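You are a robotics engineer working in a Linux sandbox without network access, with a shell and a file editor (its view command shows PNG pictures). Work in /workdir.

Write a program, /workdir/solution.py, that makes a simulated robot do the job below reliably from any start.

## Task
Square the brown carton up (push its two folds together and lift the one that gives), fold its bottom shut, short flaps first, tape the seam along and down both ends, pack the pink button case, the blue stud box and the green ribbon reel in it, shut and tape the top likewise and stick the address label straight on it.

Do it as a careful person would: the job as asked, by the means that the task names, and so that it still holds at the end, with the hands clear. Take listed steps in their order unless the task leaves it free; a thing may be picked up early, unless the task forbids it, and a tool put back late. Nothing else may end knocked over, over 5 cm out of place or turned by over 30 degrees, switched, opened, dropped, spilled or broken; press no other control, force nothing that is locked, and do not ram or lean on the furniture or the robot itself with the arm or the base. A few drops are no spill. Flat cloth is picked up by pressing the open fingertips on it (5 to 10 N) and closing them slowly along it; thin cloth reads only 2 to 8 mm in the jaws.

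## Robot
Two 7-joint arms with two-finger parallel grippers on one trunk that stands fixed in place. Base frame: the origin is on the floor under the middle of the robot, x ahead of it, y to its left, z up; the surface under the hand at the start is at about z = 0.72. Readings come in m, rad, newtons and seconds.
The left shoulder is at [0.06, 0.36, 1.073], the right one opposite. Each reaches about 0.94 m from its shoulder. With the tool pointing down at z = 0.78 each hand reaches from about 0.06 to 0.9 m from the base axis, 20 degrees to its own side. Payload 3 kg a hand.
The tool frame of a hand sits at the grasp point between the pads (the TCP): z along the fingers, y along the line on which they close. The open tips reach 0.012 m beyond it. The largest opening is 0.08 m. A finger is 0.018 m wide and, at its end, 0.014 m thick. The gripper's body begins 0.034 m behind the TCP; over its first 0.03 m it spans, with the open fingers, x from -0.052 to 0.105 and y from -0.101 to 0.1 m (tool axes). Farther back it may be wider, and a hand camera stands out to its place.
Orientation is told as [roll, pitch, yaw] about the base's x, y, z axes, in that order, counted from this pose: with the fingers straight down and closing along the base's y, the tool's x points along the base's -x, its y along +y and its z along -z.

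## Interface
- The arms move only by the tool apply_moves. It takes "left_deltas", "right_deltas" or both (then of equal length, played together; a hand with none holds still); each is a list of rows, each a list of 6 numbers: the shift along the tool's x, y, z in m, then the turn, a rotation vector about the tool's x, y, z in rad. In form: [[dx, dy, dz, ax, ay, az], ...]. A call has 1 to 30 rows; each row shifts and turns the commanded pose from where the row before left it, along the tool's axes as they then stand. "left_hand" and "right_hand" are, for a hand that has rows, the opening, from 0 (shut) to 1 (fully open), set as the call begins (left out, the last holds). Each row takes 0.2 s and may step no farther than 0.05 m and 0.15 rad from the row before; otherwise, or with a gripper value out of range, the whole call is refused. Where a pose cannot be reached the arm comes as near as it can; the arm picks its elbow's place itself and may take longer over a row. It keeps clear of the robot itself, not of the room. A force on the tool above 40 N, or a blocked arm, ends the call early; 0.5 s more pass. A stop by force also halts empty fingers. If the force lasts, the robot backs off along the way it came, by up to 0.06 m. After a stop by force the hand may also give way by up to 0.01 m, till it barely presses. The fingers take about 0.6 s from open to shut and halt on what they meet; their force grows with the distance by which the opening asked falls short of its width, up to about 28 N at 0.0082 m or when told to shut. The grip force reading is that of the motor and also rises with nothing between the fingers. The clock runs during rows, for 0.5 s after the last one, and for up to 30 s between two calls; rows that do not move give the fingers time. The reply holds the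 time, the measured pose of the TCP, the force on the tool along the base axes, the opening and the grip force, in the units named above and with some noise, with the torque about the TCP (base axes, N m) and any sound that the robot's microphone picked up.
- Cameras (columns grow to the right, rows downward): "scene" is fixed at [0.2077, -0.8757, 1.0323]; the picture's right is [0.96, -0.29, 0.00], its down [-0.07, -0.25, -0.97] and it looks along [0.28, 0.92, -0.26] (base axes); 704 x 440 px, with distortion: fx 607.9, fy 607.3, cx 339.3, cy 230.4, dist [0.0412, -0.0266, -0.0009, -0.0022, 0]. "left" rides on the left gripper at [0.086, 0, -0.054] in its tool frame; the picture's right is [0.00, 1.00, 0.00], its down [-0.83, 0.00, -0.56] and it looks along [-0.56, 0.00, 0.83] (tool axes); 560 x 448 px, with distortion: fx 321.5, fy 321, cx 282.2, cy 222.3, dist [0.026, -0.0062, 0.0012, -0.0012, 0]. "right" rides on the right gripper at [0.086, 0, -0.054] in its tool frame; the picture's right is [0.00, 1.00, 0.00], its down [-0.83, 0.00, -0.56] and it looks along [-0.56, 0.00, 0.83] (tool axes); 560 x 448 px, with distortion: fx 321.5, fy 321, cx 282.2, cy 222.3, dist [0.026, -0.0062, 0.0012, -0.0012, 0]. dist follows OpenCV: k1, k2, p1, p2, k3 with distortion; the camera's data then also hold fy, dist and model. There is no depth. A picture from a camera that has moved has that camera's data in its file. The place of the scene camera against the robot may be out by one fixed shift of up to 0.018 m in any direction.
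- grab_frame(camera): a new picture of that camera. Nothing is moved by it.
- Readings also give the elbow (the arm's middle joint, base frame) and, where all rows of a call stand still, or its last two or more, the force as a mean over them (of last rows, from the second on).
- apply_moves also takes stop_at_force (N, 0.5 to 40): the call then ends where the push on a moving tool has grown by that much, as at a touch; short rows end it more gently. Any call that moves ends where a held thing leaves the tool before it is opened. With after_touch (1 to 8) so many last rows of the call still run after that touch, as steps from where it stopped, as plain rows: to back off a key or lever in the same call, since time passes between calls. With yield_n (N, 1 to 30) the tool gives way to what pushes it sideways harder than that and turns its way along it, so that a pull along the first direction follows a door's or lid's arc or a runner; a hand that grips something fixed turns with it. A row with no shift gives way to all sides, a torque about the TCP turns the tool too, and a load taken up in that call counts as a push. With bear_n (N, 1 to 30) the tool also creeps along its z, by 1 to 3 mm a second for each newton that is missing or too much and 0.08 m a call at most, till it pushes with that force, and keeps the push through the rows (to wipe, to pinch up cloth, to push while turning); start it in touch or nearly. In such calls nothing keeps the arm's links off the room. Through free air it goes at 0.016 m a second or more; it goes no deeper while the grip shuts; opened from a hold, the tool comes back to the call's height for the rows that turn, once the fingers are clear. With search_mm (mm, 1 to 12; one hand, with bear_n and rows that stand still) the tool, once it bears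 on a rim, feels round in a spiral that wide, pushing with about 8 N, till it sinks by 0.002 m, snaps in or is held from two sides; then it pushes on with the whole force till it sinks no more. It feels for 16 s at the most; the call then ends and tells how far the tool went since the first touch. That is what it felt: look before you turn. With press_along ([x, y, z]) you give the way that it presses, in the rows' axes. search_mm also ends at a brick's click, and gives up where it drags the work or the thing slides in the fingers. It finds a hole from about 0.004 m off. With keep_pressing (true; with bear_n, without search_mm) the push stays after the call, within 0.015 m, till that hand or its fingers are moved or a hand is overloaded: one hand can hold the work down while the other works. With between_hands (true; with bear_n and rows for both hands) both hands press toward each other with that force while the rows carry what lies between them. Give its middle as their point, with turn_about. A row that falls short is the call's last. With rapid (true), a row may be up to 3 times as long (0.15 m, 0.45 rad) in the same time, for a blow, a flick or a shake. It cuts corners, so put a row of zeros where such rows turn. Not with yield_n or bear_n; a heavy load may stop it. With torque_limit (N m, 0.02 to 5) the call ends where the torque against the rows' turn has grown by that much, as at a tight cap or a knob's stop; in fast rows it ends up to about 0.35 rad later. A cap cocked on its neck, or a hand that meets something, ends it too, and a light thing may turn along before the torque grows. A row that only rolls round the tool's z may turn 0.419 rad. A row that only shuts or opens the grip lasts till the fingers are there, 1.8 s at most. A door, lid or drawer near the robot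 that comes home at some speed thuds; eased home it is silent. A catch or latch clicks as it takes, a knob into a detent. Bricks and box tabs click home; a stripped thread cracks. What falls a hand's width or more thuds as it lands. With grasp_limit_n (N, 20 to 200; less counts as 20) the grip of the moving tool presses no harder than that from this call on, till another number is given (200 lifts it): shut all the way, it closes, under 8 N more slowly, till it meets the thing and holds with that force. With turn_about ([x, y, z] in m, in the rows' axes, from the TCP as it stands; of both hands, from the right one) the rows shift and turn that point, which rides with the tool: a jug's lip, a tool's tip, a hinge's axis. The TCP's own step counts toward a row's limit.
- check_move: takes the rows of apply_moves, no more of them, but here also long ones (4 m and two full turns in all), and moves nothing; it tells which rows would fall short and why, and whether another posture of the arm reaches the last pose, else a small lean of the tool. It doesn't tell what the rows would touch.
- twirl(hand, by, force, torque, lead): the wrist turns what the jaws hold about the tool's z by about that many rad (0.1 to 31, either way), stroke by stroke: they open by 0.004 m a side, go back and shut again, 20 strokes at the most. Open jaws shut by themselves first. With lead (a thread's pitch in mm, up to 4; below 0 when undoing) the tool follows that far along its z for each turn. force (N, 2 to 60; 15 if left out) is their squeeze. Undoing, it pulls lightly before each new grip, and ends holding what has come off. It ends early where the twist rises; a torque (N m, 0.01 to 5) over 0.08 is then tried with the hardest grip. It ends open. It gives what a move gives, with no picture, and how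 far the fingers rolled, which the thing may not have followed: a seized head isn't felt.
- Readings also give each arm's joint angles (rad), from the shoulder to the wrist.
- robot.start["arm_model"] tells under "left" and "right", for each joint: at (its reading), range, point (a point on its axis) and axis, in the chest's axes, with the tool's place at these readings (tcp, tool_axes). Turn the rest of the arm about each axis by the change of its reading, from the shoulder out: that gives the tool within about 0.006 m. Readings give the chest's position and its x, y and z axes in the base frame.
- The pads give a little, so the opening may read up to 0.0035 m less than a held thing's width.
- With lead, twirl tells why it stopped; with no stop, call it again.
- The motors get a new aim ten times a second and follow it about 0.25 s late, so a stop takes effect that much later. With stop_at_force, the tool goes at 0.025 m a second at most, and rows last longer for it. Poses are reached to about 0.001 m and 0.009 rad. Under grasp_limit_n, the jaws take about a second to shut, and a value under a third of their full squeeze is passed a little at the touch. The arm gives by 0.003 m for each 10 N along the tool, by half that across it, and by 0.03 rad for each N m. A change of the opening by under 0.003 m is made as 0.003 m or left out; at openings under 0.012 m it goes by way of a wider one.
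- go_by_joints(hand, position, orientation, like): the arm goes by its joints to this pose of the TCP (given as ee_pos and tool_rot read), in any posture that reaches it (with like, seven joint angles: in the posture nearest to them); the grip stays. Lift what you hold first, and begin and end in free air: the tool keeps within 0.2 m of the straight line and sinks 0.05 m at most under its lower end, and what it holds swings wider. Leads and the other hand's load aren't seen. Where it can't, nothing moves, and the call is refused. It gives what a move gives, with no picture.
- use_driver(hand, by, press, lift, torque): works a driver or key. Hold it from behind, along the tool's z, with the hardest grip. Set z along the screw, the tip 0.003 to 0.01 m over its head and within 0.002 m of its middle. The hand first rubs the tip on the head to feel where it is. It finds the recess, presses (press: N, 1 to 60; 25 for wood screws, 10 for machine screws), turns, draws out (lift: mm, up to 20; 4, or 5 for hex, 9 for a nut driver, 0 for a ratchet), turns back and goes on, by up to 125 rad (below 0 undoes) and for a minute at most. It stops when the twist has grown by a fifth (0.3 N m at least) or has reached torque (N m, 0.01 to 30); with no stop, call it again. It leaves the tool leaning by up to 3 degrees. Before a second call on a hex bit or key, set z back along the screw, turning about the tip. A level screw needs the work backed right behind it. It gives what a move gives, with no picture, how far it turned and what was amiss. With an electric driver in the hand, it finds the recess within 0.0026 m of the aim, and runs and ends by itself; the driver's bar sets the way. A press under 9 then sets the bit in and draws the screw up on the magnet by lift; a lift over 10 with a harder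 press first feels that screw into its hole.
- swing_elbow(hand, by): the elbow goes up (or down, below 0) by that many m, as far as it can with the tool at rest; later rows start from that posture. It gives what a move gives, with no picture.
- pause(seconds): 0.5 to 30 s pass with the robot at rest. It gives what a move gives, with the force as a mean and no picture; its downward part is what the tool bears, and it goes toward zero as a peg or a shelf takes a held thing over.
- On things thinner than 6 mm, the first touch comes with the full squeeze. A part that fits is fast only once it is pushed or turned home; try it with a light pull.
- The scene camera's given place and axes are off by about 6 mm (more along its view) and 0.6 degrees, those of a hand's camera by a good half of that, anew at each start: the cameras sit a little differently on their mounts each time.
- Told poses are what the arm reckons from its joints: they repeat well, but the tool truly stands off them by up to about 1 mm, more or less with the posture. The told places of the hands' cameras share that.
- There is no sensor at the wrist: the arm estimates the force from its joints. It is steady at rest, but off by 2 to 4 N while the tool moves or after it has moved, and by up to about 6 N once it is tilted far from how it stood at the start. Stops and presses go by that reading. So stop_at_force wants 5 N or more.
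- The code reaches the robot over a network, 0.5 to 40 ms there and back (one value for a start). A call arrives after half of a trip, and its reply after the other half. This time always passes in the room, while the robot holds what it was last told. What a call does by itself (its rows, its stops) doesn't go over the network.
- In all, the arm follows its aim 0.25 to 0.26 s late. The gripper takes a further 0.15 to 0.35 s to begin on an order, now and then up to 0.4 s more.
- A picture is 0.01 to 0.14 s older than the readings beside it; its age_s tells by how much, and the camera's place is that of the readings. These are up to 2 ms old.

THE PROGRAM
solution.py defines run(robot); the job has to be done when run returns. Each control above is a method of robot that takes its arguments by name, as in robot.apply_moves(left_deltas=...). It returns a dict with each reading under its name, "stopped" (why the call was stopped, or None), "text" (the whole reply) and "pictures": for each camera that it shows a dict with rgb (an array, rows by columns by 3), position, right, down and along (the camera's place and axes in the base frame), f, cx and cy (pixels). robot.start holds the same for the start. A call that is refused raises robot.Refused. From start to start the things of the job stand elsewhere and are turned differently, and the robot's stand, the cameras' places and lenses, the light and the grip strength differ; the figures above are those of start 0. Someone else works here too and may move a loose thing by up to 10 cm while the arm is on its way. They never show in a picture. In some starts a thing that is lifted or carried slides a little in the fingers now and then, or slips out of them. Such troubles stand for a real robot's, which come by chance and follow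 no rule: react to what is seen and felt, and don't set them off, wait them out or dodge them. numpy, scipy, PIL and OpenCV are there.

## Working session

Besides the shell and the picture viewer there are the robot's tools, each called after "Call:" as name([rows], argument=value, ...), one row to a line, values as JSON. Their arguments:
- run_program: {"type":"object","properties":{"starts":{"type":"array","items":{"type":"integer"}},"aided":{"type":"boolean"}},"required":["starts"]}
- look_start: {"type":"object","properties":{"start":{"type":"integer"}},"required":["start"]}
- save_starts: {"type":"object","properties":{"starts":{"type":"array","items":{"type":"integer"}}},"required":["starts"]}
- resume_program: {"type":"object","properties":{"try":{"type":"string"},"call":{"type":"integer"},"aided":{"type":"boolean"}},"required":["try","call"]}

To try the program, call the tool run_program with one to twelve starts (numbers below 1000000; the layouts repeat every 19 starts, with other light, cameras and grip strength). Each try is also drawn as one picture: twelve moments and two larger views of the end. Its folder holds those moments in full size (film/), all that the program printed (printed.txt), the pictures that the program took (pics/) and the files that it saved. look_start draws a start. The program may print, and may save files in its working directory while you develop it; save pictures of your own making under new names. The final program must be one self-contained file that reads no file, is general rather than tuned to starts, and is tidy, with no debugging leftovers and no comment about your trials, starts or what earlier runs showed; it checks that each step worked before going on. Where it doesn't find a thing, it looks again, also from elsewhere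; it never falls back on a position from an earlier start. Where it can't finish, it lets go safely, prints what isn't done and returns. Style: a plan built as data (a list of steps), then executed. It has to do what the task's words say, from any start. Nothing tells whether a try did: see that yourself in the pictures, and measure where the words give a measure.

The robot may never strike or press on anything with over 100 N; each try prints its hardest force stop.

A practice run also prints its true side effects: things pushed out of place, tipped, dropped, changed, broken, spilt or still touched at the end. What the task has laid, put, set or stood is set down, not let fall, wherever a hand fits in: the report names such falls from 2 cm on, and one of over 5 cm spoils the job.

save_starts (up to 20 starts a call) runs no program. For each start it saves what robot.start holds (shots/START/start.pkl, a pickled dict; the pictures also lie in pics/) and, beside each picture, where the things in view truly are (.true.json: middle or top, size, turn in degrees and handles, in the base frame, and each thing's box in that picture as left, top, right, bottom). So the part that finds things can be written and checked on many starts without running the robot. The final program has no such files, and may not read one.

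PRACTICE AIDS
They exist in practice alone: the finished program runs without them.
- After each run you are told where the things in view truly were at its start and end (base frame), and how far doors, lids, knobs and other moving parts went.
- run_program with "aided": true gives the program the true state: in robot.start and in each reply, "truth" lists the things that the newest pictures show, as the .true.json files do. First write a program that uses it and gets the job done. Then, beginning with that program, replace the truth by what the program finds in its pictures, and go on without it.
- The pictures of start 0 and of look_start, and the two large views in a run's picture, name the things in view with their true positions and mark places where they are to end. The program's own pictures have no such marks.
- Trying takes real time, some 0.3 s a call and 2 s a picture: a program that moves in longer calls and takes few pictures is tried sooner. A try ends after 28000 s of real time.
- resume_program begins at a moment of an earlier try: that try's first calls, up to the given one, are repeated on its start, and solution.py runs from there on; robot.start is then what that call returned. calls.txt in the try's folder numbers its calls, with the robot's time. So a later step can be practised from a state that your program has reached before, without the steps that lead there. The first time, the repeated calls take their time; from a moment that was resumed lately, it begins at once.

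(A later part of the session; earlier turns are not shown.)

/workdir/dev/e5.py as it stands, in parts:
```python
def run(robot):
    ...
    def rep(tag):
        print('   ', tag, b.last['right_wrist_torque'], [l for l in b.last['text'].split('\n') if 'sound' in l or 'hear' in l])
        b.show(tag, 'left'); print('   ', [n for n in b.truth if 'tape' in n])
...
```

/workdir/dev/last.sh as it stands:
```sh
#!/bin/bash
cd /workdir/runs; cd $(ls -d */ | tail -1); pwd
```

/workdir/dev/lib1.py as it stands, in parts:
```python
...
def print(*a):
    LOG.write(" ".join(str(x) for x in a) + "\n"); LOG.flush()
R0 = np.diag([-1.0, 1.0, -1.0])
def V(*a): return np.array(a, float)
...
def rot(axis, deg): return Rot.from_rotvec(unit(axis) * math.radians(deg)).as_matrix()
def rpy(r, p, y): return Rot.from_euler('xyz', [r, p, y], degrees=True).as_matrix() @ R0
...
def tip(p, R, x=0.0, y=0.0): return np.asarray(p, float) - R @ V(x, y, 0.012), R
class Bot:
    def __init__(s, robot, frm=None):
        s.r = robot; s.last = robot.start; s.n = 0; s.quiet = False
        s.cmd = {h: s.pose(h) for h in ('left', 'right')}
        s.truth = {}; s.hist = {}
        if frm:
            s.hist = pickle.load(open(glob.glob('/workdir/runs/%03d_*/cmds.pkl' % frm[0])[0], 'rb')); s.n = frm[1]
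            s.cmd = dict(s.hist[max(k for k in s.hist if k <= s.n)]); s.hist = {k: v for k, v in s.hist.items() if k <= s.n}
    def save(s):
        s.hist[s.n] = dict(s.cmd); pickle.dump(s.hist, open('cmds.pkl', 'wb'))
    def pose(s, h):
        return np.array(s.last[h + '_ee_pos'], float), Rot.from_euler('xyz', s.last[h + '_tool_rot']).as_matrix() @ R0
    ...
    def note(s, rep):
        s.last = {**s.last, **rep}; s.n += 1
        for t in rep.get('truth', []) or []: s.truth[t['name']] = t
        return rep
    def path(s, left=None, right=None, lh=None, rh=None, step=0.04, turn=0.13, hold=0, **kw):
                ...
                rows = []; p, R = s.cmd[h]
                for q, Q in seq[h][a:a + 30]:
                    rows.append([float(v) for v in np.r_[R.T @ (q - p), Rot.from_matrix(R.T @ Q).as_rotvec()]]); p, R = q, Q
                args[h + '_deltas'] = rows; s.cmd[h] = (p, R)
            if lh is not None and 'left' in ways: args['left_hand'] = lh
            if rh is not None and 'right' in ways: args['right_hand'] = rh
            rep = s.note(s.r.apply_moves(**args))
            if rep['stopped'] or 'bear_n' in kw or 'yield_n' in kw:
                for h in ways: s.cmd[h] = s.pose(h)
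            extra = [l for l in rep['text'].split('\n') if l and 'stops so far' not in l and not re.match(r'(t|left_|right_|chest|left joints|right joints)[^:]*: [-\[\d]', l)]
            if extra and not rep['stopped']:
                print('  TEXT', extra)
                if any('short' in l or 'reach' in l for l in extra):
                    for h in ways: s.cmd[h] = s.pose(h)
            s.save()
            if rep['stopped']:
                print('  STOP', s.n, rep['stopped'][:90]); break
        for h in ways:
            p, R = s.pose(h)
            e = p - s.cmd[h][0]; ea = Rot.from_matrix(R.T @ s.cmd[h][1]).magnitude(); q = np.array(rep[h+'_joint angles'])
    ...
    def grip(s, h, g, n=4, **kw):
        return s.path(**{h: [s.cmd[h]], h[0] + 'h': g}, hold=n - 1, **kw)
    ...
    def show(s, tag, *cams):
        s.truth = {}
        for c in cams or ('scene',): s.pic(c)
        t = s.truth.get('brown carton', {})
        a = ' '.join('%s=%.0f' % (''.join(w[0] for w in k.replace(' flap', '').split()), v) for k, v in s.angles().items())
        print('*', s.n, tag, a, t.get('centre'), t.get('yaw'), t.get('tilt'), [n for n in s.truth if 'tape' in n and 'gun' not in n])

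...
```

Call:
resume_program(try="042_start8", call=147, aided=true)

```text
start 8: the program ran to its end; ended at 419 s after 15 calls; force stops 0; side effects: none; picture: runs/043_start8/film.png
truly, at the start (base frame, m): brown carton middle [0.363, -0.041, 0.722], turned -88.0 degrees; pink button case middle [0.306, 0.15, 0.735], turned 86.0 degrees; brown carton inside top [0.321, -0.042, 0.793], turned -88.0 degrees; blue stud box middle [0.434, 0.137, 0.736], turned -11.0 degrees; green ribbon reel middle [0.577, -0.101, 0.734], turned -7.0 degrees; address label middle [0.553, 0.198, 0.795], turned -106.0 degrees; label feeder middle [0.578, 0.191, 0.757], turned -106.0 degrees; brown carton back top flap middle [0.452, -0.177, 0.731], turned to 0.0 degrees (shut 90.0, open 0.0); leaflet middle [0.743, -0.11, 0.853], turned -90.0 degrees; brown carton back wall middle [0.368, -0.181, 0.731], turned to 178.0 degrees (shut 90.0, open 0.0); brown carton front top flap middle [0.447, -0.038, 0.722], turned to 0.0 degrees (shut 90.0, open 0.0); brown carton left top flap middle [0.441, -0.003, 0.728], turned to 0.0 degrees (shut 90.0, open 0.0); red tape gun middle [0.467, -0.401, 0.749], turned 3.0 degrees; brown carton left wall middle [0.362, -0.006, 0.728], turned to 2.0 degrees (shut 90.0, open 0.0); brown carton back bottom flap middle [0.285, -0.184, 0.731], turned to 0.0 degrees (shut 90.0, open 0.0); brown carton front bottom flap middle [0.279, -0.044, 0.722], turned to 0.0 degrees (shut 90.0, open 0.0)
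truly, at the end (base frame, m): brown carton middle [0.36, -0.103, 0.839], turned -86.0 degrees; pink button case middle [0.301, 0.167, 0.735], turned 93.0 degrees; brown carton inside top [0.432, -0.098, 0.881], turned -86.0 degrees; blue stud box middle [0.436, 0.146, 0.736], turned -21.0 degrees; green ribbon reel middle [0.577, -0.101, 0.734], turned -7.0 degrees; address label middle [0.553, 0.206, 0.795], turned -110.0 degrees; brown carton left bottom flap middle [0.426, -0.029, 0.878], turned to 98.2 degrees (shut 90.0, open 0.0); brown carton right bottom flap middle [0.438, -0.172, 0.876], turned to 101.4 degrees (shut 90.0, open 0.0); brown carton left wall middle [0.425, 0.006, 0.839], turned to 87.9 degrees (shut 90.0, open 0.0); brown carton right wall middle [0.44, -0.207, 0.839], turned to 87.9 degrees (shut 90.0, open 0.0); brown carton back bottom flap middle [0.504, -0.098, 0.923], turned to 0.0 degrees (shut 90.0, open 0.0); brown carton front bottom flap middle [0.36, -0.103, 0.923], turned to 0.1 degrees (shut 90.0, open 0.0); brown carton back wall middle [0.504, -0.098, 0.839], turned to 92.1 degrees (shut 90.0, open 0.0); brown carton left top flap middle [0.425, 0.006, 0.759], turned to -0.0 degrees (shut 90.0, open 0.0); brown carton right top flap middle [0.439, -0.207, 0.759], turned to -0.0 degrees (shut 90.0, open 0.0); brown carton back top flap middle [0.503, -0.098, 0.755], turned to 0.7 degrees (shut 90.0, open 0.0)
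truly, parts that move: brown carton back top flap turns from 90 (shut) to 0 (open) degrees: 0 at the start, 0 to 1.1 on the way, 0.7 at the end; brown carton back wall turns from 90 (shut) to 0 (open) degrees: 178 at the start, 91.1 to 178 on the way, 92.1 at the end; brown carton front top flap turns from 90 (shut) to 0 (open) degrees: 0 at the start, 0 to 1.1 on the way, 1 at the end; brown carton left top flap turns from 90 (shut) to 0 (open) degrees: 0 at the start, 0 to 0 on the way, -0 at the end; brown carton left wall turns from 90 (shut) to 0 (open) degrees: 2 at the start, 2 to 88.9 on the way, 87.9 at the end; brown carton back bottom flap turns from 90 (shut) to 0 (open) degrees: 0 at the start, 0 to 0 on the way, 0 at the end; brown carton front bottom flap turns from 90 (shut) to 0 (open) degrees: 0 at the start, 0 to 0.1 on the way, 0.1 at the end; brown carton right wall turns from 90 (shut) to 0 (open) degrees: 88.7 at the start, 87.9 to 88.9 on the way, 87.9 at the end
```

```bash
cd /workdir; cat $(bash dev/last.sh)/log.txt
```

```text
  [148] l p=0.430 0.027 0.866 e=0.4 -2.5 0.5 0.4d F=-0.2 -5.7 3.6 g=0.08
  [148] r p=0.440 -0.232 0.866 e=-0.3 2.5 0.8 0.5d F=2.1 2.5 2.7 g=0.08
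* 149 ('deep', 380.5) bt=1 bw=92 fb=0 ft=1 lb=151 lt=-0 lw=88 rb=154 rt=-0 rw=88 [0.361, -0.103, 0.839] -86.0 90 []
  [151] l p=0.431 0.016 0.930 e=0.4 -1.7 0.2 0.2d F=1.9 -2.4 -2.2 g=0.08
  [151] r p=0.440 -0.220 0.930 e=-0.0 2.1 -0.1 0.3d F=0.5 -0.5 -0.5 g=0.08
* 152 ('rel', 391.1) bb=0 bt=1 bw=92 fb=0 lb=92 lt=-0 lw=88 rb=93 rt=-0 rw=88 [0.361, -0.104, 0.839] -86.0 90 []
  [153] l p=0.430 0.031 0.864 e=0.7 -2.8 1.6 0.4d F=0.3 -6.3 0.6 g=0.08
  [153] r p=0.440 -0.235 0.863 e=-0.0 3.1 0.8 0.5d F=0.4 1.7 3.6 g=0.08
* 154 ('deep', 394.3) bt=1 bw=92 fb=0 ft=1 lb=158 lt=-0 lw=88 rb=161 rt=-0 rw=88 [0.361, -0.104, 0.839] -86.0 90 []
  [156] l p=0.430 0.015 0.930 e=0.1 -2.4 0.2 0.2d F=0.5 -2.3 -1.6 g=0.08
  [156] r p=0.439 -0.220 0.930 e=-0.3 2.0 0.5 0.3d F=0.6 -1.4 0.6 g=0.08
* 157 ('rel', 404.9) bb=0 bt=1 bw=92 fb=0 lb=96 lt=-0 lw=88 rb=98 rt=-0 rw=88 [0.361, -0.103, 0.839] -86.0 90 []
  [158] l p=0.431 0.033 0.864 e=1.0 -3.1 1.7 0.5d F=1.1 -5.6 3.2 g=0.08
  [158] r p=0.440 -0.238 0.863 e=-0.1 3.2 0.6 0.5d F=0.1 2.6 1.9 g=0.08
* 159 ('deep', 408.2) bt=1 bw=92 fb=0 ft=1 lb=161 lt=-0 lw=88 rb=167 rt=-0 rw=88 [0.361, -0.103, 0.839] -86.0 90 []
  [161] l p=0.431 0.015 0.930 e=0.4 -2.1 0.2 0.2d F=2.3 -2.2 -2.3 g=0.08
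  [161] r p=0.440 -0.220 0.930 e=0.4 2.2 0.4 0.3d F=1.1 -0.1 -0.7 g=0.08
* 162 ('rel', 418.9) bb=0 bt=1 bw=92 fb=0 lb=98 lt=-0 lw=88 rb=101 rt=-0 rw=88 [0.36, -0.103, 0.839] -86.0 90 []
```

```bash
cd /workdir/dev; cat > e15.py <<'EOF'
def run(robot):
    b = Bot(robot, (43, 157)); b.quiet = False
    c = V(0.433, -0.1005, 0.887); Rc = rot(Z, 3.5)
    def L(sg, ph, r, off, t):
        # sg -1 near, +1 far
        a = math.radians(ph); n = V(sg * math.cos(a), 0, math.sin(a)); d = V(-sg * math.sin(a), 0, math.cos(a))
        R = rot(Y, sg * t) @ R0
        p = V(sg * 0.072, 0, 0) + r * d + (0.00175 + off) * n
        return tip(c + Rc @ p, Rc @ R, -0.009 * np.clip(n @ R[:, 0] * 8, -1, 1))
    def go(Ls, tag=None, **kw):
        b.path(left=[L(-1, *x, 35) for x in Ls], right=[L(1, *x, 45) for x in Ls], **kw)
        if tag: b.show((tag, b.last['t']), 'left', 'right')
    b.path(left=[(c + V(0, 0.13, 0.13), R0), (c + V(-0.1, 0.13, 0.13), rot(Y, -35) @ R0)], right=[(c + V(0, -0.13, 0.13), R0), (c + V(0.1, -0.13, 0.13), rot(Y, 45) @ R0)], lh=0.6, rh=0.6)
    go([(0, 0.12, 0.03), (0, 0.05, 0.015)], 'beside')
    go([(0, 0.05, 0.0)] + [(p, 0.05, 0) for p in (10, 20, 30)], '30', step=0.008)
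    go([(p, 0.048, 0) for p in (40, 50, 60)], '60', step=0.008)
    go([(p, 0.045, 0) for p in (70, 80, 90)] + [(90, 0.045, -0.003)], '90', step=0.008, hold=1)
    b.note(robot.pause(seconds=9))
    go([(p, 0.045, 0) for p in (70, 50, 30)] + [(20, 0.08, 0.01)], 'rel', step=0.015, hold=1)
EOF
cat lib1.py e15.py > ../solution.py
```

```text
(no output)
```

Call:
resume_program(try="043_start8", call=157, aided=true)

```text
start 8: the program ran to its end; ended at 427 s after 17 calls; force stops 0; side effects: none; picture: runs/044_start8/film.png
truly, at the start (base frame, m): brown carton middle [0.363, -0.041, 0.722], turned -88.0 degrees; pink button case middle [0.306, 0.15, 0.735], turned 86.0 degrees; brown carton inside top [0.321, -0.042, 0.793], turned -88.0 degrees; blue stud box middle [0.434, 0.137, 0.736], turned -11.0 degrees; green ribbon reel middle [0.577, -0.101, 0.734], turned -7.0 degrees; address label middle [0.553, 0.198, 0.795], turned -106.0 degrees; label feeder middle [0.578, 0.191, 0.757], turned -106.0 degrees; brown carton back top flap middle [0.452, -0.177, 0.731], turned to 0.0 degrees (shut 90.0, open 0.0); leaflet middle [0.743, -0.11, 0.853], turned -90.0 degrees; brown carton back wall middle [0.368, -0.181, 0.731], turned to 178.0 degrees (shut 90.0, open 0.0); brown carton front top flap middle [0.447, -0.038, 0.722], turned to 0.0 degrees (shut 90.0, open 0.0); brown carton left top flap middle [0.441, -0.003, 0.728], turned to 0.0 degrees (shut 90.0, open 0.0); red tape gun middle [0.467, -0.401, 0.749], turned 3.0 degrees; brown carton left wall middle [0.362, -0.006, 0.728], turned to 2.0 degrees (shut 90.0, open 0.0); brown carton back bottom flap middle [0.285, -0.184, 0.731], turned to 0.0 degrees (shut 90.0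, open 0.0); brown carton front bottom flap middle [0.279, -0.044, 0.722], turned to 0.0 degrees (shut 90.0, open 0.0)
truly, at the end (base frame, m): brown carton middle [0.357, -0.102, 0.839], turned -86.0 degrees; pink button case middle [0.301, 0.167, 0.735], turned 93.0 degrees; brown carton inside top [0.429, -0.097, 0.881], turned -86.0 degrees; blue stud box middle [0.436, 0.146, 0.736], turned -21.0 degrees; green ribbon reel middle [0.577, -0.101, 0.734], turned -7.0 degrees; address label middle [0.553, 0.206, 0.795], turned -110.0 degrees; brown carton front bottom flap middle [0.386, -0.1, 0.909], turned to 53.0 degrees (shut 90.0, open 0.0); brown carton back bottom flap middle [0.472, -0.101, 0.909], turned to 53.0 degrees (shut 90.0, open 0.0); brown carton back wall middle [0.501, -0.099, 0.839], turned to 92.8 degrees (shut 90.0, open 0.0); brown carton left bottom flap middle [0.423, -0.029, 0.88], turned to 95.9 degrees (shut 90.0, open 0.0); brown carton right bottom flap middle [0.435, -0.172, 0.879], turned to 97.4 degrees (shut 90.0, open 0.0); brown carton right wall middle [0.436, -0.207, 0.839], turned to 87.2 degrees (shut 90.0, open 0.0); brown carton left wall middle [0.423, 0.006, 0.839], turned to 87.2 degrees (shut 90.0, open 0.0); brown carton back top flap middle [0.5, -0.099, 0.755], turned to 1.4 degrees (shut 90.0, open 0.0); brown carton front top flap middle [0.358, -0.102, 0.755], turned to 1.2 degrees (shut 90.0, open 0.0); brown carton left top flap middle [0.423, 0.006, 0.759], turned to -0.0 degrees (shut 90.0, open 0.0)
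truly, parts that move: brown carton back top flap turns from 90 (shut) to 0 (open) degrees: 0 at the start, 0 to 3.1 on the way, 1.4 at the end; brown carton back wall turns from 90 (shut) to 0 (open) degrees: 178 at the start, 91.8 to 178 on the way, 92.8 at the end; brown carton front top flap turns from 90 (shut) to 0 (open) degrees: 0 at the start, -1 to 1.2 on the way, 1.2 at the end; brown carton left top flap turns from 90 (shut) to 0 (open) degrees: 0 at the start, 0 to 0 on the way, -0 at the end; brown carton left wall turns from 90 (shut) to 0 (open) degrees: 2 at the start, 2 to 88.2 on the way, 87.2 at the end; brown carton back bottom flap turns from 90 (shut) to 0 (open) degrees: 0 at the start, 0 to 90.5 on the way, 53 at the end; brown carton front bottom flap turns from 90 (shut) to 0 (open) degrees: 0 at the start, 0 to 90.5 on the way, 53 at the end; brown carton left bottom flap turns from 90 (shut) to 0 (open) degrees: 86.1 at the start, 86.1 to 158.3 on the way, 95.9 at the end
```

```bash
cd /workdir; cat $(bash dev/last.sh)/log.txt
```

```text
  [158] l p=0.333 0.027 1.017 e=0.0 -2.4 -0.3 0.3d F=1.1 -4.9 0.1 g=0.048
  [158] r p=0.533 -0.229 1.017 e=0.4 1.6 -0.1 0.5d F=1.2 5.3 -1.4 g=0.048
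  [159] l p=0.331 -0.109 0.941 e=0.7 -2.0 -0.4 0.1d F=1.9 -5.0 0.9 g=0.048 q=0.31 0.21 0.86 2.30 -1.12 0.82 2.06
  [159] r p=0.537 -0.092 0.938 e=0.3 2.1 -0.8 0.6d F=3.7 4.1 0.2 g=0.048
* 161 ('beside', 409.4) bb=0 bt=1 bw=92 fb=0 ft=1 lb=96 lt=-0 lw=88 rb=98 rw=88 [0.361, -0.103, 0.839] -86.0 90 []
  [162] l p=0.367 -0.107 0.937 e=-3.4 -3.0 1.4 0.2d F=-7.6 -5.3 2.1 g=0.048 q=0.29 0.26 0.81 2.26 -1.17 0.81 2.03
  [162] r p=0.500 -0.095 0.935 e=3.6 1.2 1.6 0.4d F=9.9 5.5 2.6 g=0.048
* 164 ('30', 411.6) bb=26 bt=1 bw=92 fb=25 ft=1 lb=96 lt=-0 lw=88 rb=98 rw=88 [0.361, -0.103, 0.839] -87.0 90 []
  [165] l p=0.397 -0.106 0.927 e=-3.2 -3.4 1.2 0.4d F=-5.3 -5.1 4.5 g=0.048 q=0.29 0.32 0.77 2.21 -1.22 0.79 2.01
  [165] r p=0.470 -0.097 0.930 e=4.1 1.8 2.2 0.3d F=10.8 4.1 2.5 g=0.048
* 167 ('60', 413.3) bb=54 bt=2 bw=92 fb=58 ft=1 lb=96 lt=-0 lw=88 rb=97 rw=88 [0.359, -0.103, 0.839] -86.0 90 []
  [168] l p=0.407 -0.105 0.904 e=0.1 -2.8 3.0 0.2d F=1.9 -5.9 7.2 g=0.048 q=0.31 0.38 0.73 2.19 -1.31 0.79 2.07
  [168] r p=0.463 -0.096 0.903 e=1.0 3.0 2.9 0.5d F=0.7 4.1 6.3 g=0.048
* 170 ('90', 415.0) bb=90 bt=3 bw=92 fb=90 ft=-1 lb=96 lt=-0 lw=88 rb=97 rw=88 [0.361, -0.102, 0.839] -86.0 90 []
  [172] l p=0.363 -0.107 0.970 e=0.0 -1.8 -0.9 0.2d F=3.6 -4.4 0.4 g=0.048 q=0.28 0.15 0.83 2.27 -1.04 0.79 1.93
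  [172] r p=0.503 -0.094 0.969 e=0.1 1.9 0.3 0.5d F=1.9 6.1 -2.6 g=0.048
* 174 ('rel', 427.1) bb=53 bt=1 bw=93 fb=53 ft=1 lb=96 lt=-0 lw=87 rb=97 rw=87 [0.357, -0.102, 0.839] -86.0 90 []
```

View /workdir/runs/044_start8/film.png

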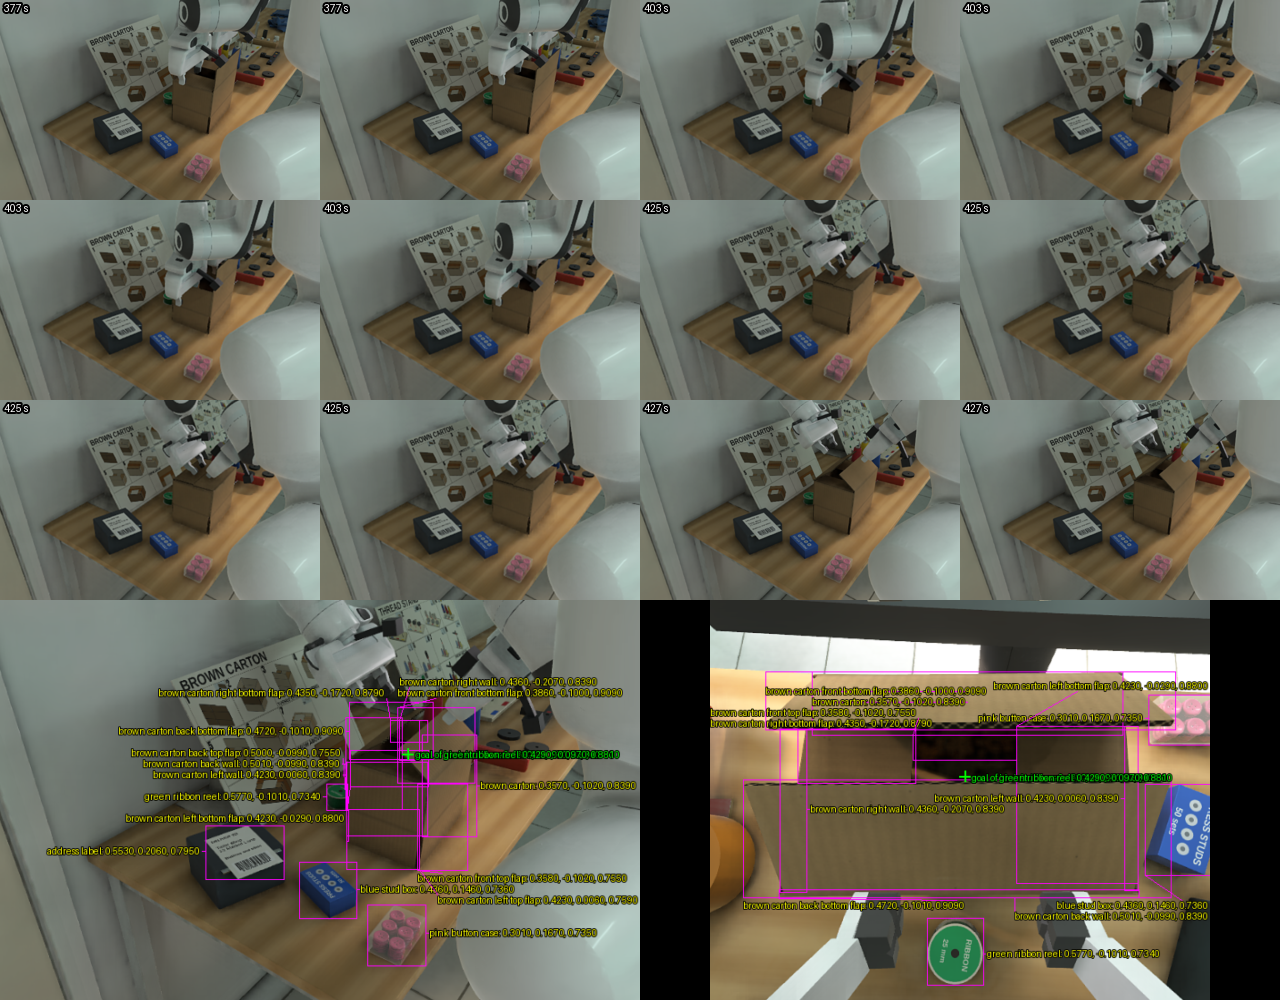

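```bash
cd /workdir/dev; cat > e16.py <<'EOF'
def run(robot):
    b = Bot(robot, (44, 174)); b.quiet = False
    c = V(0.429, -0.1005, 0.8888); Rc = rot(Z, 3.5)
    Rg = rot(Z, 3); o = V(0.467, -0.401, 0.749) - Rg @ V(-0.1415, 0.0505, 0); gp = V(-0.182, 0.033, 0)
    b.path(left=[(c + V(-0.08, 0.0, 0.16), rpy(0, 0, -20)), (c + V(-0.03, 0.1, 0.16), rpy(0, 0, -90))], right=[(c + V(0.08, -0.05, 0.14), R0), (c + V(0.03, -0.25, 0.12), R0)], lh=1.0, rh=0.7)
    b.path(right=[(o + Rg @ gp + Z * 0.15, Rg @ R0), (o + Rg @ gp + Z * 0.03, Rg @ R0)])
    b.go('right', o + Rg @ gp, step=0.01, hold=1); b.grip('right', 0.0, 6)
    b.go('right', o + Rg @ gp + Z * 0.25, step=0.02)
    Rh = Rc @ rot(Z, 45) @ rot(Y, -45) @ rpy(0, 0, -180)
    H = lambda z: tip(c + Rc @ V(0, -0.045, z), Rh, -0.009)
    b.path(left=[(c + V(-0.03, 0.05, 0.16), rpy(0, 0, -135)), H(0.08), H(0.04)]); b.show('over', 'left', 'scene')
    b.path(left=[H(-0.004)], step=0.006, hold=2); b.show('held', 'left', 'scene')
EOF
cat lib1.py e16.py > ../solution.py
```

```text
(no output)
```

Call:
resume_program(try="044_start8", call=174, aided=true)

```text
start 8: the program ran to its end; ended at 447 s after 11 calls; force stops 0; side effects: carton back bottom is still touched; carton front bottom is still touched; tape gun is still touched; picture: runs/045_start8/film.png
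truly, at the start (base frame, m): brown carton middle [0.363, -0.041, 0.722], turned -88.0 degrees; pink button case middle [0.306, 0.15, 0.735], turned 86.0 degrees; brown carton inside top [0.321, -0.042, 0.793], turned -88.0 degrees; blue stud box middle [0.434, 0.137, 0.736], turned -11.0 degrees; green ribbon reel middle [0.577, -0.101, 0.734], turned -7.0 degrees; address label middle [0.553, 0.198, 0.795], turned -106.0 degrees; label feeder middle [0.578, 0.191, 0.757], turned -106.0 degrees; brown carton back top flap middle [0.452, -0.177, 0.731], turned to 0.0 degrees (shut 90.0, open 0.0); leaflet middle [0.743, -0.11, 0.853], turned -90.0 degrees; brown carton back wall middle [0.368, -0.181, 0.731], turned to 178.0 degrees (shut 90.0, open 0.0); brown carton front top flap middle [0.447, -0.038, 0.722], turned to 0.0 degrees (shut 90.0, open 0.0); brown carton left top flap middle [0.441, -0.003, 0.728], turned to 0.0 degrees (shut 90.0, open 0.0); red tape gun middle [0.467, -0.401, 0.749], turned 3.0 degrees; brown carton left wall middle [0.362, -0.006, 0.728], turned to 2.0 degrees (shut 90.0, open 0.0); brown carton back bottom flap middle [0.285, -0.184, 0.731], turned to 0.0 degrees (shut 90.0, open 0.0); brown carton front bottom flap middle [0.279, -0.044, 0.722], turned to 0.0 degrees (shut 90.0, open 0.0)
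truly, at the end (base frame, m): brown carton middle [0.353, -0.102, 0.839], turned -86.0 degrees; pink button case middle [0.301, 0.167, 0.735], turned 93.0 degrees; brown carton inside top [0.425, -0.098, 0.881], turned -86.0 degrees; blue stud box middle [0.436, 0.146, 0.736], turned -21.0 degrees; green ribbon reel middle [0.577, -0.101, 0.734], turned -7.0 degrees; address label middle [0.553, 0.206, 0.795], turned -110.0 degrees; brown carton right bottom flap middle [0.431, -0.172, 0.879], turned to 97.4 degrees (shut 90.0, open 0.0); brown carton back bottom flap middle [0.461, -0.102, 0.887], turned to 90.1 degrees (shut 90.0, open 0.0); brown carton front bottom flap middle [0.389, -0.1, 0.887], turned to 90.0 degrees (shut 90.0, open 0.0); red tape gun middle [0.467, -0.4, 0.998], turned 3.0 degrees; brown carton right wall middle [0.432, -0.207, 0.839], turned to 87.2 degrees (shut 90.0, open 0.0); brown carton back wall middle [0.497, -0.1, 0.839], turned to 92.8 degrees (shut 90.0, open 0.0); brown carton left bottom flap middle [0.419, -0.03, 0.879], turned to 95.9 degrees (shut 90.0, open 0.0); brown carton right top flap middle [0.432, -0.207, 0.759], turned to -0.0 degrees (shut 90.0, open 0.0); brown carton left wall middle [0.419, 0.006, 0.839], turned to 87.2 degrees (shut 90.0, open 0.0); brown carton back top flap middle [0.498, -0.1, 0.755], turned to -1.5 degrees (shut 90.0, open 0.0)
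truly, parts that move: brown carton back top flap turns from 90 (shut) to 0 (open) degrees: 0 at the start, -1.5 to 3.1 on the way, -1.5 at the end; brown carton back wall turns from 90 (shut) to 0 (open) degrees: 178 at the start, 92 to 178 on the way, 92.8 at the end; brown carton front top flap turns from 90 (shut) to 0 (open) degrees: 0 at the start, -1 to 4.2 on the way, 4.2 at the end; brown carton left top flap turns from 90 (shut) to 0 (open) degrees: 0 at the start, 0 to 0 on the way, -0 at the end; brown carton left wall turns from 90 (shut) to 0 (open) degrees: 2 at the start, 2 to 88 on the way, 87.2 at the end; brown carton back bottom flap turns from 90 (shut) to 0 (open) degrees: 0 at the start, 0 to 90.5 on the way, 90.1 at the end; brown carton front bottom flap turns from 90 (shut) to 0 (open) degrees: 0 at the start, 0 to 90.5 on the way, 90 at the end; brown carton left bottom flap turns from 90 (shut) to 0 (open) degrees: 96.1 at the start, 95.9 to 96.1 on the way, 95.9 at the end
```

```bash
cd /workdir; cat $(bash dev/last.sh)/log.txt
```

```text
  TEXT ['left hand out of reach, approached as far as the arm can: row 6 (row 6: the arm would meet the other arm; short by 0.006 m and 0.052 rad)']
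  [175] l p=0.351 -0.104 1.029 e=0.0 0.0 0.0 0.0d F=-0.2 -4.9 -2.0 g=0.08
  [175] r p=0.508 -0.141 1.021 e=0.0 0.0 0.0 0.0d F=1.3 1.2 0.3 g=0.0562
  [176] r p=0.427 -0.420 0.778 e=-0.1 1.0 -1.4 0.1d F=-0.7 0.2 1.0 g=0.0562
  [177] r p=0.427 -0.419 0.749 e=-0.1 1.5 -0.5 0.1d F=0.7 0.5 0.2 g=0.0562
  [178] r p=0.427 -0.419 0.749 e=-0.2 1.3 -0.5 0.2d F=1.0 -0.4 1.5 g=0.0218
  [179] r p=0.427 -0.420 0.998 e=-0.3 0.7 -1.3 0.5d F=1.3 -0.3 -5.9 g=0.0218
  [180] l p=0.430 -0.147 0.943 e=-0.0 0.2 -0.5 0.4d F=3.5 -5.9 -0.8 g=0.08
* 182 over bb=53 bt=1 bw=93 fb=53 ft=1 lb=96 lw=87 rb=97 rw=87 [0.357, -0.102, 0.839] -86.0 90 []
  [183] l p=0.431 -0.147 0.904 e=0.8 0.0 4.3 0.2d F=4.2 -3.6 11.6 g=0.0796
* 185 held bb=90 bt=-2 bw=93 fb=90 ft=4 lb=96 lw=87 rb=97 rw=87 [0.353, -0.102, 0.839] -86.0 90 []
```

```bash
cd /workdir/dev; cat > e17.py <<'EOF'
def run(robot):
    b = Bot(robot, (45, 185)); b.quiet = False
    c = V(0.4255, -0.1005, 0.8888); Rc = rot(Z, 3.5); gp = V(-0.182, 0.033, 0)
    def G(s, z, be):
        Rg = Rc @ rot(Z, 90) @ rot(Y, be) @ rot(X, 90); return c + Rc @ V(0, s, z) + Rg @ gp, Rg @ R0
    def rep(tag):
        print('   ', b.last['right_wrist_torque'], [l for l in b.last['text'].split('\n') if 'sound' in l or 'hear' in l]); b.show(tag, 'scene', 'right', 'left')
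    p, R = G(0.14, 0.06, 90)
    b.path(right=[(V(0.5, -0.4, 1.12), rot(Y, 45) @ R0), (V(0.56, -0.35, 1.18), R), (p + V(0.12, 0, 0.03), R), (p, R)]); rep('over')
    b.path(right=[G(0.14, -0.05, 115)], step=0.02, hold=1); rep('beside')
    b.path(right=[G(0.1185, -0.05, 115)], step=0.004, hold=2); rep('press')
    b.path(right=[G(0.1185, -0.02, 115)], step=0.004, hold=2); rep('up')
    b.path(right=[G(0.1185, 0.0, 115)] + [G(0.1085 + 0.01 * math.cos(a), 0.01 * math.sin(a), 112) for a in (0.5, 1.0, 1.57)] + [G(0.08, 0.010, 100)], step=0.004, hold=2); rep('top')
EOF
cat lib1.py e17.py > ../solution.py
```

```text
(no output)
```

Call:
resume_program(try="045_start8", call=185, aided=true)

```text
start 8: the program crashed; ended at 459 s after 10 calls; force stops 0; side effects: carton back bottom is still touched; carton front bottom is still touched; tape gun is still touched; picture: runs/046_start8/film.png
truly, at the start (base frame, m): brown carton middle [0.363, -0.041, 0.722], turned -88.0 degrees; pink button case middle [0.306, 0.15, 0.735], turned 86.0 degrees; brown carton inside top [0.321, -0.042, 0.793], turned -88.0 degrees; blue stud box middle [0.434, 0.137, 0.736], turned -11.0 degrees; green ribbon reel middle [0.577, -0.101, 0.734], turned -7.0 degrees; address label middle [0.553, 0.198, 0.795], turned -106.0 degrees; label feeder middle [0.578, 0.191, 0.757], turned -106.0 degrees; brown carton back top flap middle [0.452, -0.177, 0.731], turned to 0.0 degrees (shut 90.0, open 0.0); leaflet middle [0.743, -0.11, 0.853], turned -90.0 degrees; brown carton back wall middle [0.368, -0.181, 0.731], turned to 178.0 degrees (shut 90.0, open 0.0); brown carton front top flap middle [0.447, -0.038, 0.722], turned to 0.0 degrees (shut 90.0, open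 0.0); brown carton left top flap middle [0.441, -0.003, 0.728], turned to 0.0 degrees (shut 90.0, open 0.0); red tape gun middle [0.467, -0.401, 0.749], turned 3.0 degrees; brown carton left wall middle [0.362, -0.006, 0.728], turned to 2.0 degrees (shut 90.0, open 0.0); brown carton back bottom flap middle [0.285, -0.184, 0.731], turned to 0.0 degrees (shut 90.0, open 0.0); brown carton front bottom flap middle [0.279, -0.044, 0.722], turned to 0.0 degrees (shut 90.0, open 0.0)
truly, at the end (base frame, m): brown carton middle [0.354, -0.102, 0.839], turned -87.0 degrees; pink button case middle [0.301, 0.167, 0.735], turned 93.0 degrees; brown carton inside top [0.425, -0.098, 0.881], turned -87.0 degrees; blue stud box middle [0.436, 0.146, 0.736], turned -21.0 degrees; green ribbon reel middle [0.577, -0.101, 0.734], turned -7.0 degrees; address label middle [0.553, 0.206, 0.795], turned -110.0 degrees; brown carton right bottom flap middle [0.431, -0.172, 0.879], turned to 97.4 degrees (shut 90.0, open 0.0); brown carton back bottom flap middle [0.462, -0.102, 0.887], turned to 90.5 degrees (shut 90.0, open 0.0); brown carton front bottom flap middle [0.389, -0.1, 0.887], turned to 90.5 degrees (shut 90.0, open 0.0); red tape gun middle [0.48, -0.013, 1.038], turned -90.0 degrees; brown carton right wall middle [0.432, -0.207, 0.839], turned to 87.3 degrees (shut 90.0, open 0.0); brown carton back wall middle [0.497, -0.1, 0.839], turned to 92.7 degrees (shut 90.0, open 0.0); brown carton left bottom flap middle [0.42, -0.03, 0.88], turned to 95.9 degrees (shut 90.0, open 0.0); brown carton left wall middle [0.42, 0.006, 0.839], turned to 87.3 degrees (shut 90.0, open 0.0); brown carton back top flap middle [0.497, -0.1, 0.755], turned to -0.1 degrees (shut 90.0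, open 0.0); brown carton front top flap middle [0.355, -0.102, 0.755], turned to 2.5 degrees (shut 90.0, open 0.0)
truly, parts that move: brown carton back top flap turns from 90 (shut) to 0 (open) degrees: 0 at the start, -1.5 to 1.4 on the way, -0.1 at the end; brown carton back wall turns from 90 (shut) to 0 (open) degrees: 178 at the start, 92.7 to 178 on the way, 92.7 at the end; brown carton front top flap turns from 90 (shut) to 0 (open) degrees: 0 at the start, 0 to 4.2 on the way, 2.5 at the end; brown carton left top flap turns from 90 (shut) to 0 (open) degrees: 0 at the start, 0 to 0 on the way, -0 at the end; brown carton left wall turns from 90 (shut) to 0 (open) degrees: 2 at the start, 2 to 87.3 on the way, 87.3 at the end; brown carton back bottom flap turns from 90 (shut) to 0 (open) degrees: 0 at the start, 0 to 90.5 on the way, 90.5 at the end; brown carton front bottom flap turns from 90 (shut) to 0 (open) degrees: 0 at the start, 0 to 90.5 on the way, 90.5 at the end; brown carton left bottom flap turns from 90 (shut) to 0 (open) degrees: 95.9 at the start, 95.9 to 95.9 on the way, 95.9 at the end
Traceback (most recent call last):
  File "solution.py", line 129, in run
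    b.path(right=[G(0.1185, -0.05, 115)], step=0.004, hold=2); rep('press')
    ~~~~~~^^^^^^^^^^^^^^^^^^^^^^^^^^^^^^^^^^^^^^^^^^^^^^^^^^^
  File "solution.py", line 71, in path
    rep = s.note(s.r.apply_moves(**args))
                 ~~~~~~~~~~~~~~~^^^^^^^^
Refused: row 1 steps farther than a row can; nothing moved
```

```bash
cd /workdir; cat $(bash dev/last.sh)/log.txt
```

```text
  TEXT ['right hand out of reach, approached as far as the arm can: row 19 (row 19: the arm would meet the other arm; short by 0.02 m and 0.0 rad)']
  [186] r p=0.550 -0.179 1.173 e=0.0 0.0 0.0 0.0d F=2.8 9.8 -2.8 g=0.0218
    [0.25, -0.5, 0.53] []
* 189 over bb=90 bt=-0 bw=93 fb=90 ft=2 lb=96 lt=-0 lw=87 rb=97 rw=87 [0.354, -0.102, 0.839] -87.0 90 []
  TEXT ['right hand out of reach, approached as far as the arm can: row 9 (row 9: the arm would meet the other arm; short by 0.01 m and 0.017 rad)']
  [190] r p=0.490 -0.041 1.094 e=0.0 0.0 0.0 0.0d F=2.1 7.3 -2.3 g=0.0218
    [0.35, -0.84, 0.62] []
* 193 beside bb=90 bt=-0 bw=93 fb=90 ft=2 lb=96 lw=87 rb=97 rw=87 [0.354, -0.102, 0.839] -87.0 90 []
  TEXT ['right hand out of reach, approached as far as the arm can: row 8 (row 8: the arm would meet the other arm; short by 0.004 m and 0.0 rad)']
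```

View /workdir/runs/046_start8/film.png

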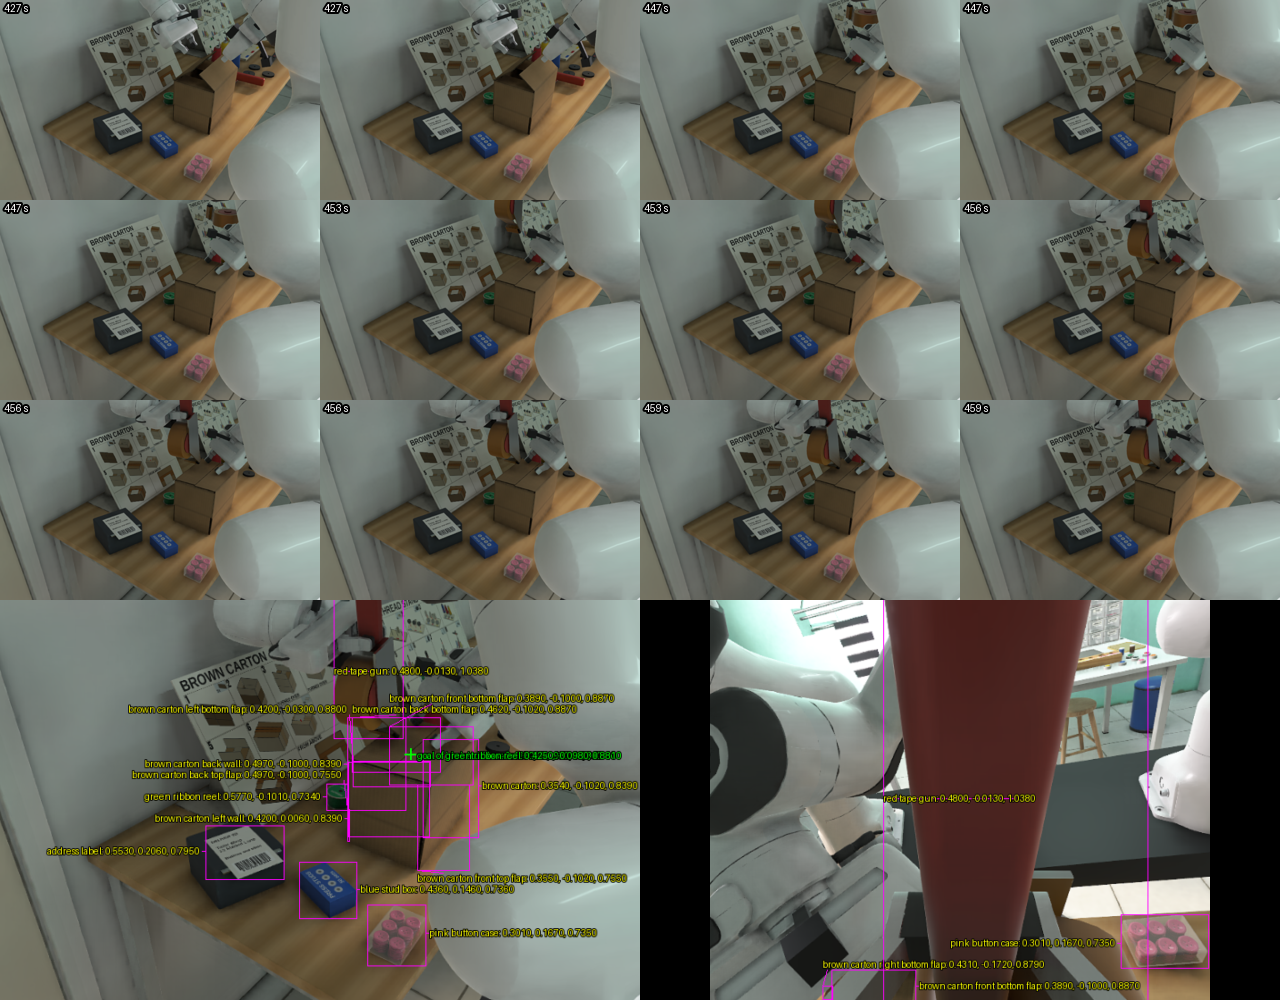

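```bash
cd /workdir/dev; python3 - <<'EOF'
s=open('lib1.py').read()
s=s.replace("""        s.last = {**s.last, **rep}; s.n += 1
""","""        s.last = {**s.last, **rep}; s.n += 1
        s.reps[s.n] = {k: v for k, v in s.last.items() if k not in ('pictures', 'arm_model')}; pickle.dump(s.reps, open('reps.pkl', 'wb'))
""").replace("s.truth = {}; s.hist = {}\n        if frm","s.truth = {}; s.hist = {}; s.reps = {}\n        if frm")
s=s.replace("""                    for h in ways: s.cmd[h] = s.pose(h)
            s.save()
""","""                    for h in ways: s.cmd[h] = s.pose(h)
                    s.save(); break
            s.save()
""")
open('lib1.py','w').write(s)
EOF
cat > e18.py <<'EOF'
def run(robot):
    b = Bot(robot, (46, 186)); b.quiet = False
    for k in ('left_joint angles','right_joint angles','left_elbow','right_elbow'): print(k, b.last[k])
    r = robot.check_move(right_deltas=[[0,0.03,0,0,0,0]]); print({k:v for k,v in r.items() if k!='pictures'})
    p,R = b.cmd['right']
    for d in (X,-X,Y,-Y,Z,-Z):
        r = robot.check_move(right_deltas=[[float(v) for v in np.r_[R.T@d*0.01,0,0,0]]]*15); print(d, r['text'][:300])
    p,R = b.cmd['left']
    for d in (X,-X,Y,-Y,Z,-Z):
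        r = robot.check_move(left_deltas=[[float(v) for v in np.r_[R.T@d*0.01,0,0,0]]]*15); print(d, r['text'][:300])
EOF
cat lib1.py e18.py > ../solution.py
```

```text
(no output)
```

Call:
resume_program(try="046_start8", call=186)

```text
start 8: the program ran to its end; ended at 454 s after 13 calls; force stops 0; side effects: carton back bottom is still touched; carton front bottom is still touched; tape gun is still touched; picture: runs/047_start8/film.png
truly, at the start (base frame, m): brown carton middle [0.363, -0.041, 0.722], turned -88.0 degrees; pink button case middle [0.306, 0.15, 0.735], turned 86.0 degrees; brown carton inside top [0.321, -0.042, 0.793], turned -88.0 degrees; blue stud box middle [0.434, 0.137, 0.736], turned -11.0 degrees; green ribbon reel middle [0.577, -0.101, 0.734], turned -7.0 degrees; address label middle [0.553, 0.198, 0.795], turned -106.0 degrees; label feeder middle [0.578, 0.191, 0.757], turned -106.0 degrees; brown carton back top flap middle [0.452, -0.177, 0.731], turned to 0.0 degrees (shut 90.0, open 0.0); leaflet middle [0.743, -0.11, 0.853], turned -90.0 degrees; brown carton back wall middle [0.368, -0.181, 0.731], turned to 178.0 degrees (shut 90.0, open 0.0); brown carton front top flap middle [0.447, -0.038, 0.722], turned to 0.0 degrees (shut 90.0, open 0.0); brown carton left top flap middle [0.441, -0.003, 0.728], turned to 0.0 degrees (shut 90.0, open 0.0); red tape gun middle [0.467, -0.401, 0.749], turned 3.0 degrees; brown carton left wall middle [0.362, -0.006, 0.728], turned to 2.0 degrees (shut 90.0, open 0.0); brown carton back bottom flap middle [0.285, -0.184, 0.731], turned to 0.0 degrees (shut 90.0, open 0.0); brown carton front bottom flap middle [0.279, -0.044, 0.722], turned to 0.0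 degrees (shut 90.0, open 0.0)
truly, at the end (base frame, m): brown carton middle [0.354, -0.102, 0.839], turned -87.0 degrees; pink button case middle [0.301, 0.167, 0.735], turned 93.0 degrees; brown carton inside top [0.425, -0.098, 0.881], turned -87.0 degrees; blue stud box middle [0.436, 0.146, 0.736], turned -21.0 degrees; green ribbon reel middle [0.577, -0.101, 0.734], turned -7.0 degrees; address label middle [0.553, 0.206, 0.795], turned -110.0 degrees; brown carton right bottom flap middle [0.431, -0.172, 0.879], turned to 97.4 degrees (shut 90.0, open 0.0); brown carton back bottom flap middle [0.462, -0.102, 0.887], turned to 90.5 degrees (shut 90.0, open 0.0); brown carton front bottom flap middle [0.389, -0.1, 0.887], turned to 90.5 degrees (shut 90.0, open 0.0); red tape gun middle [0.549, -0.162, 1.131], turned -166.0 degrees; brown carton right wall middle [0.432, -0.207, 0.839], turned to 87.3 degrees (shut 90.0, open 0.0); brown carton back wall middle [0.497, -0.1, 0.839], turned to 92.7 degrees (shut 90.0, open 0.0); brown carton left bottom flap middle [0.42, -0.03, 0.88], turned to 95.9 degrees (shut 90.0, open 0.0); brown carton left wall middle [0.42, 0.006, 0.839], turned to 87.3 degrees (shut 90.0, open 0.0); brown carton back top flap middle [0.497, -0.1, 0.755], turned to -0.1 degrees (shut 90.0, open 0.0); brown carton front top flap middle [0.355, -0.101, 0.755], turned to 2.5 degrees (shut 90.0, open 0.0)
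truly, parts that move: brown carton back top flap turns from 90 (shut) to 0 (open) degrees: 0 at the start, -1.5 to 0 on the way, -0.1 at the end; brown carton back wall turns from 90 (shut) to 0 (open) degrees: 178 at the start, 92.7 to 178 on the way, 92.7 at the end; brown carton front top flap turns from 90 (shut) to 0 (open) degrees: 0 at the start, 0 to 2.5 on the way, 2.5 at the end; brown carton left top flap turns from 90 (shut) to 0 (open) degrees: 0 at the start, 0 to 0 on the way, 0 at the end; brown carton left wall turns from 90 (shut) to 0 (open) degrees: 2 at the start, 2 to 87.3 on the way, 87.3 at the end; brown carton back bottom flap turns from 90 (shut) to 0 (open) degrees: 0 at the start, 0 to 90.5 on the way, 90.5 at the end; brown carton front bottom flap turns from 90 (shut) to 0 (open) degrees: 0 at the start, 0 to 90.5 on the way, 90.5 at the end; brown carton right bottom flap turns from 90 (shut) to 0 (open) degrees: 97.4 at the start, 97.4 to 97.4 on the way, 97.4 at the end
```

```bash
cd /workdir; cat $(bash dev/last.sh)/log.txt
```

```text
left_joint angles [0.682, 0.724, 0.576, 1.613, -1.04, 1.525, -0.672]
right_joint angles [-0.18, 1.295, 1.206, 0.639, 0.469, 2.789, 1.585]
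left_elbow [0.234, 0.1599, 1.2639]
right_elbow [0.3811, -0.3402, 1.1309]
{'stopped': None, 'text': 'right hand would fall short: row 1 (row 1: the arm would meet the other arm; short by 0.029 m and 0.0 rad; no clear posture reaches the last pose from here; it does with the tool turned by [-0.035, 0.524, 0.0] rad about the base axes)', 'right hand would fall short': 'row 1 (row 1: the arm would meet the other arm; short by 0.029 m and 0.0 rad; no clear posture reaches the last pose from here; it does with the tool turned by [-0.035, 0.524, 0.0] rad about the base axes)'}
[1. 0. 0.] right hand would fall short: row 1, 2, 3, 4, 5, 6, 7, 8, 9, 10, 11, 12, 13, 14, 15 (row 1: the arm is stretched; short by 0.01 m and 0.0 rad; no clear posture reaches the last pose from here)
[-1. -0. -0.] every row is in reach
[0. 1. 0.] right hand would fall short: row 1, 2, 3, 4, 5, 6, 7, 8, 9, 10, 11, 12, 13, 14, 15 (row 1: the arm would meet the other arm; short by 0.01 m and 0.0 rad; no clear posture reaches the last pose from here; it does with the tool turned by [-0.017, 0.367, -0.367] rad about the base axes)
[-0. -1. -0.] every row is in reach
[0. 0. 1.] right hand would fall short: row 1, 2, 3, 4, 5, 6, 7, 8, 9, 10, 11, 12, 13, 14, 15 (row 1: the arm would meet the other arm; short by 0.008 m and 0.0 rad; no clear posture reaches the last pose from here; it does with the tool turned by [-0.035, 0.524, 0.0] rad about the base axes)
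[-0. -0. -1.] every row is in reach
[1. 0. 0.] left hand would fall short: row 1, 2, 3, 4, 5, 6, 7, 8, 9, 10, 11, 12, 13, 14, 15 (row 1: the arm would meet the other arm; short by 0.01 m and 0.0 rad; no clear posture reaches the last pose from here; it does with the tool turned by [0.052, -0.227, -0.14] rad about the base axes)
[-1. -0. -0.] left hand would fall short: row 9, 10, 11, 12, 13, 14, 15 (row 9: the arm would meet the other arm; short by 0.01 m and 0.0 rad; no clear posture reaches the last pose from here; it does with the tool turned by [-0.192, 0.175, 0.0] rad about the base axes)
[0. 1. 0.] every row is in reach
[-0. -1. -0.] left hand would fall short: row 1, 2, 3, 4, 5, 6, 7, 8, 9, 10, 11, 12, 13, 14, 15 (row 1: the arm would meet the other arm; short by 0.01 m and 0.0 rad; no clear posture reaches the last pose from here)
[0. 0. 1.] left hand would fall short: row 1, 2, 3, 4, 5, 6, 7, 8, 9, 10, 11, 12, 13, 14, 15 (row 1: the arm would meet the other arm; short by 0.005 m and 0.0 rad; no clear posture reaches the last pose from here; it does with the tool turned by [-0.244, -0.279, -0.367] rad about the base axes)
[-0. -0. -1.] every row is in reach
```

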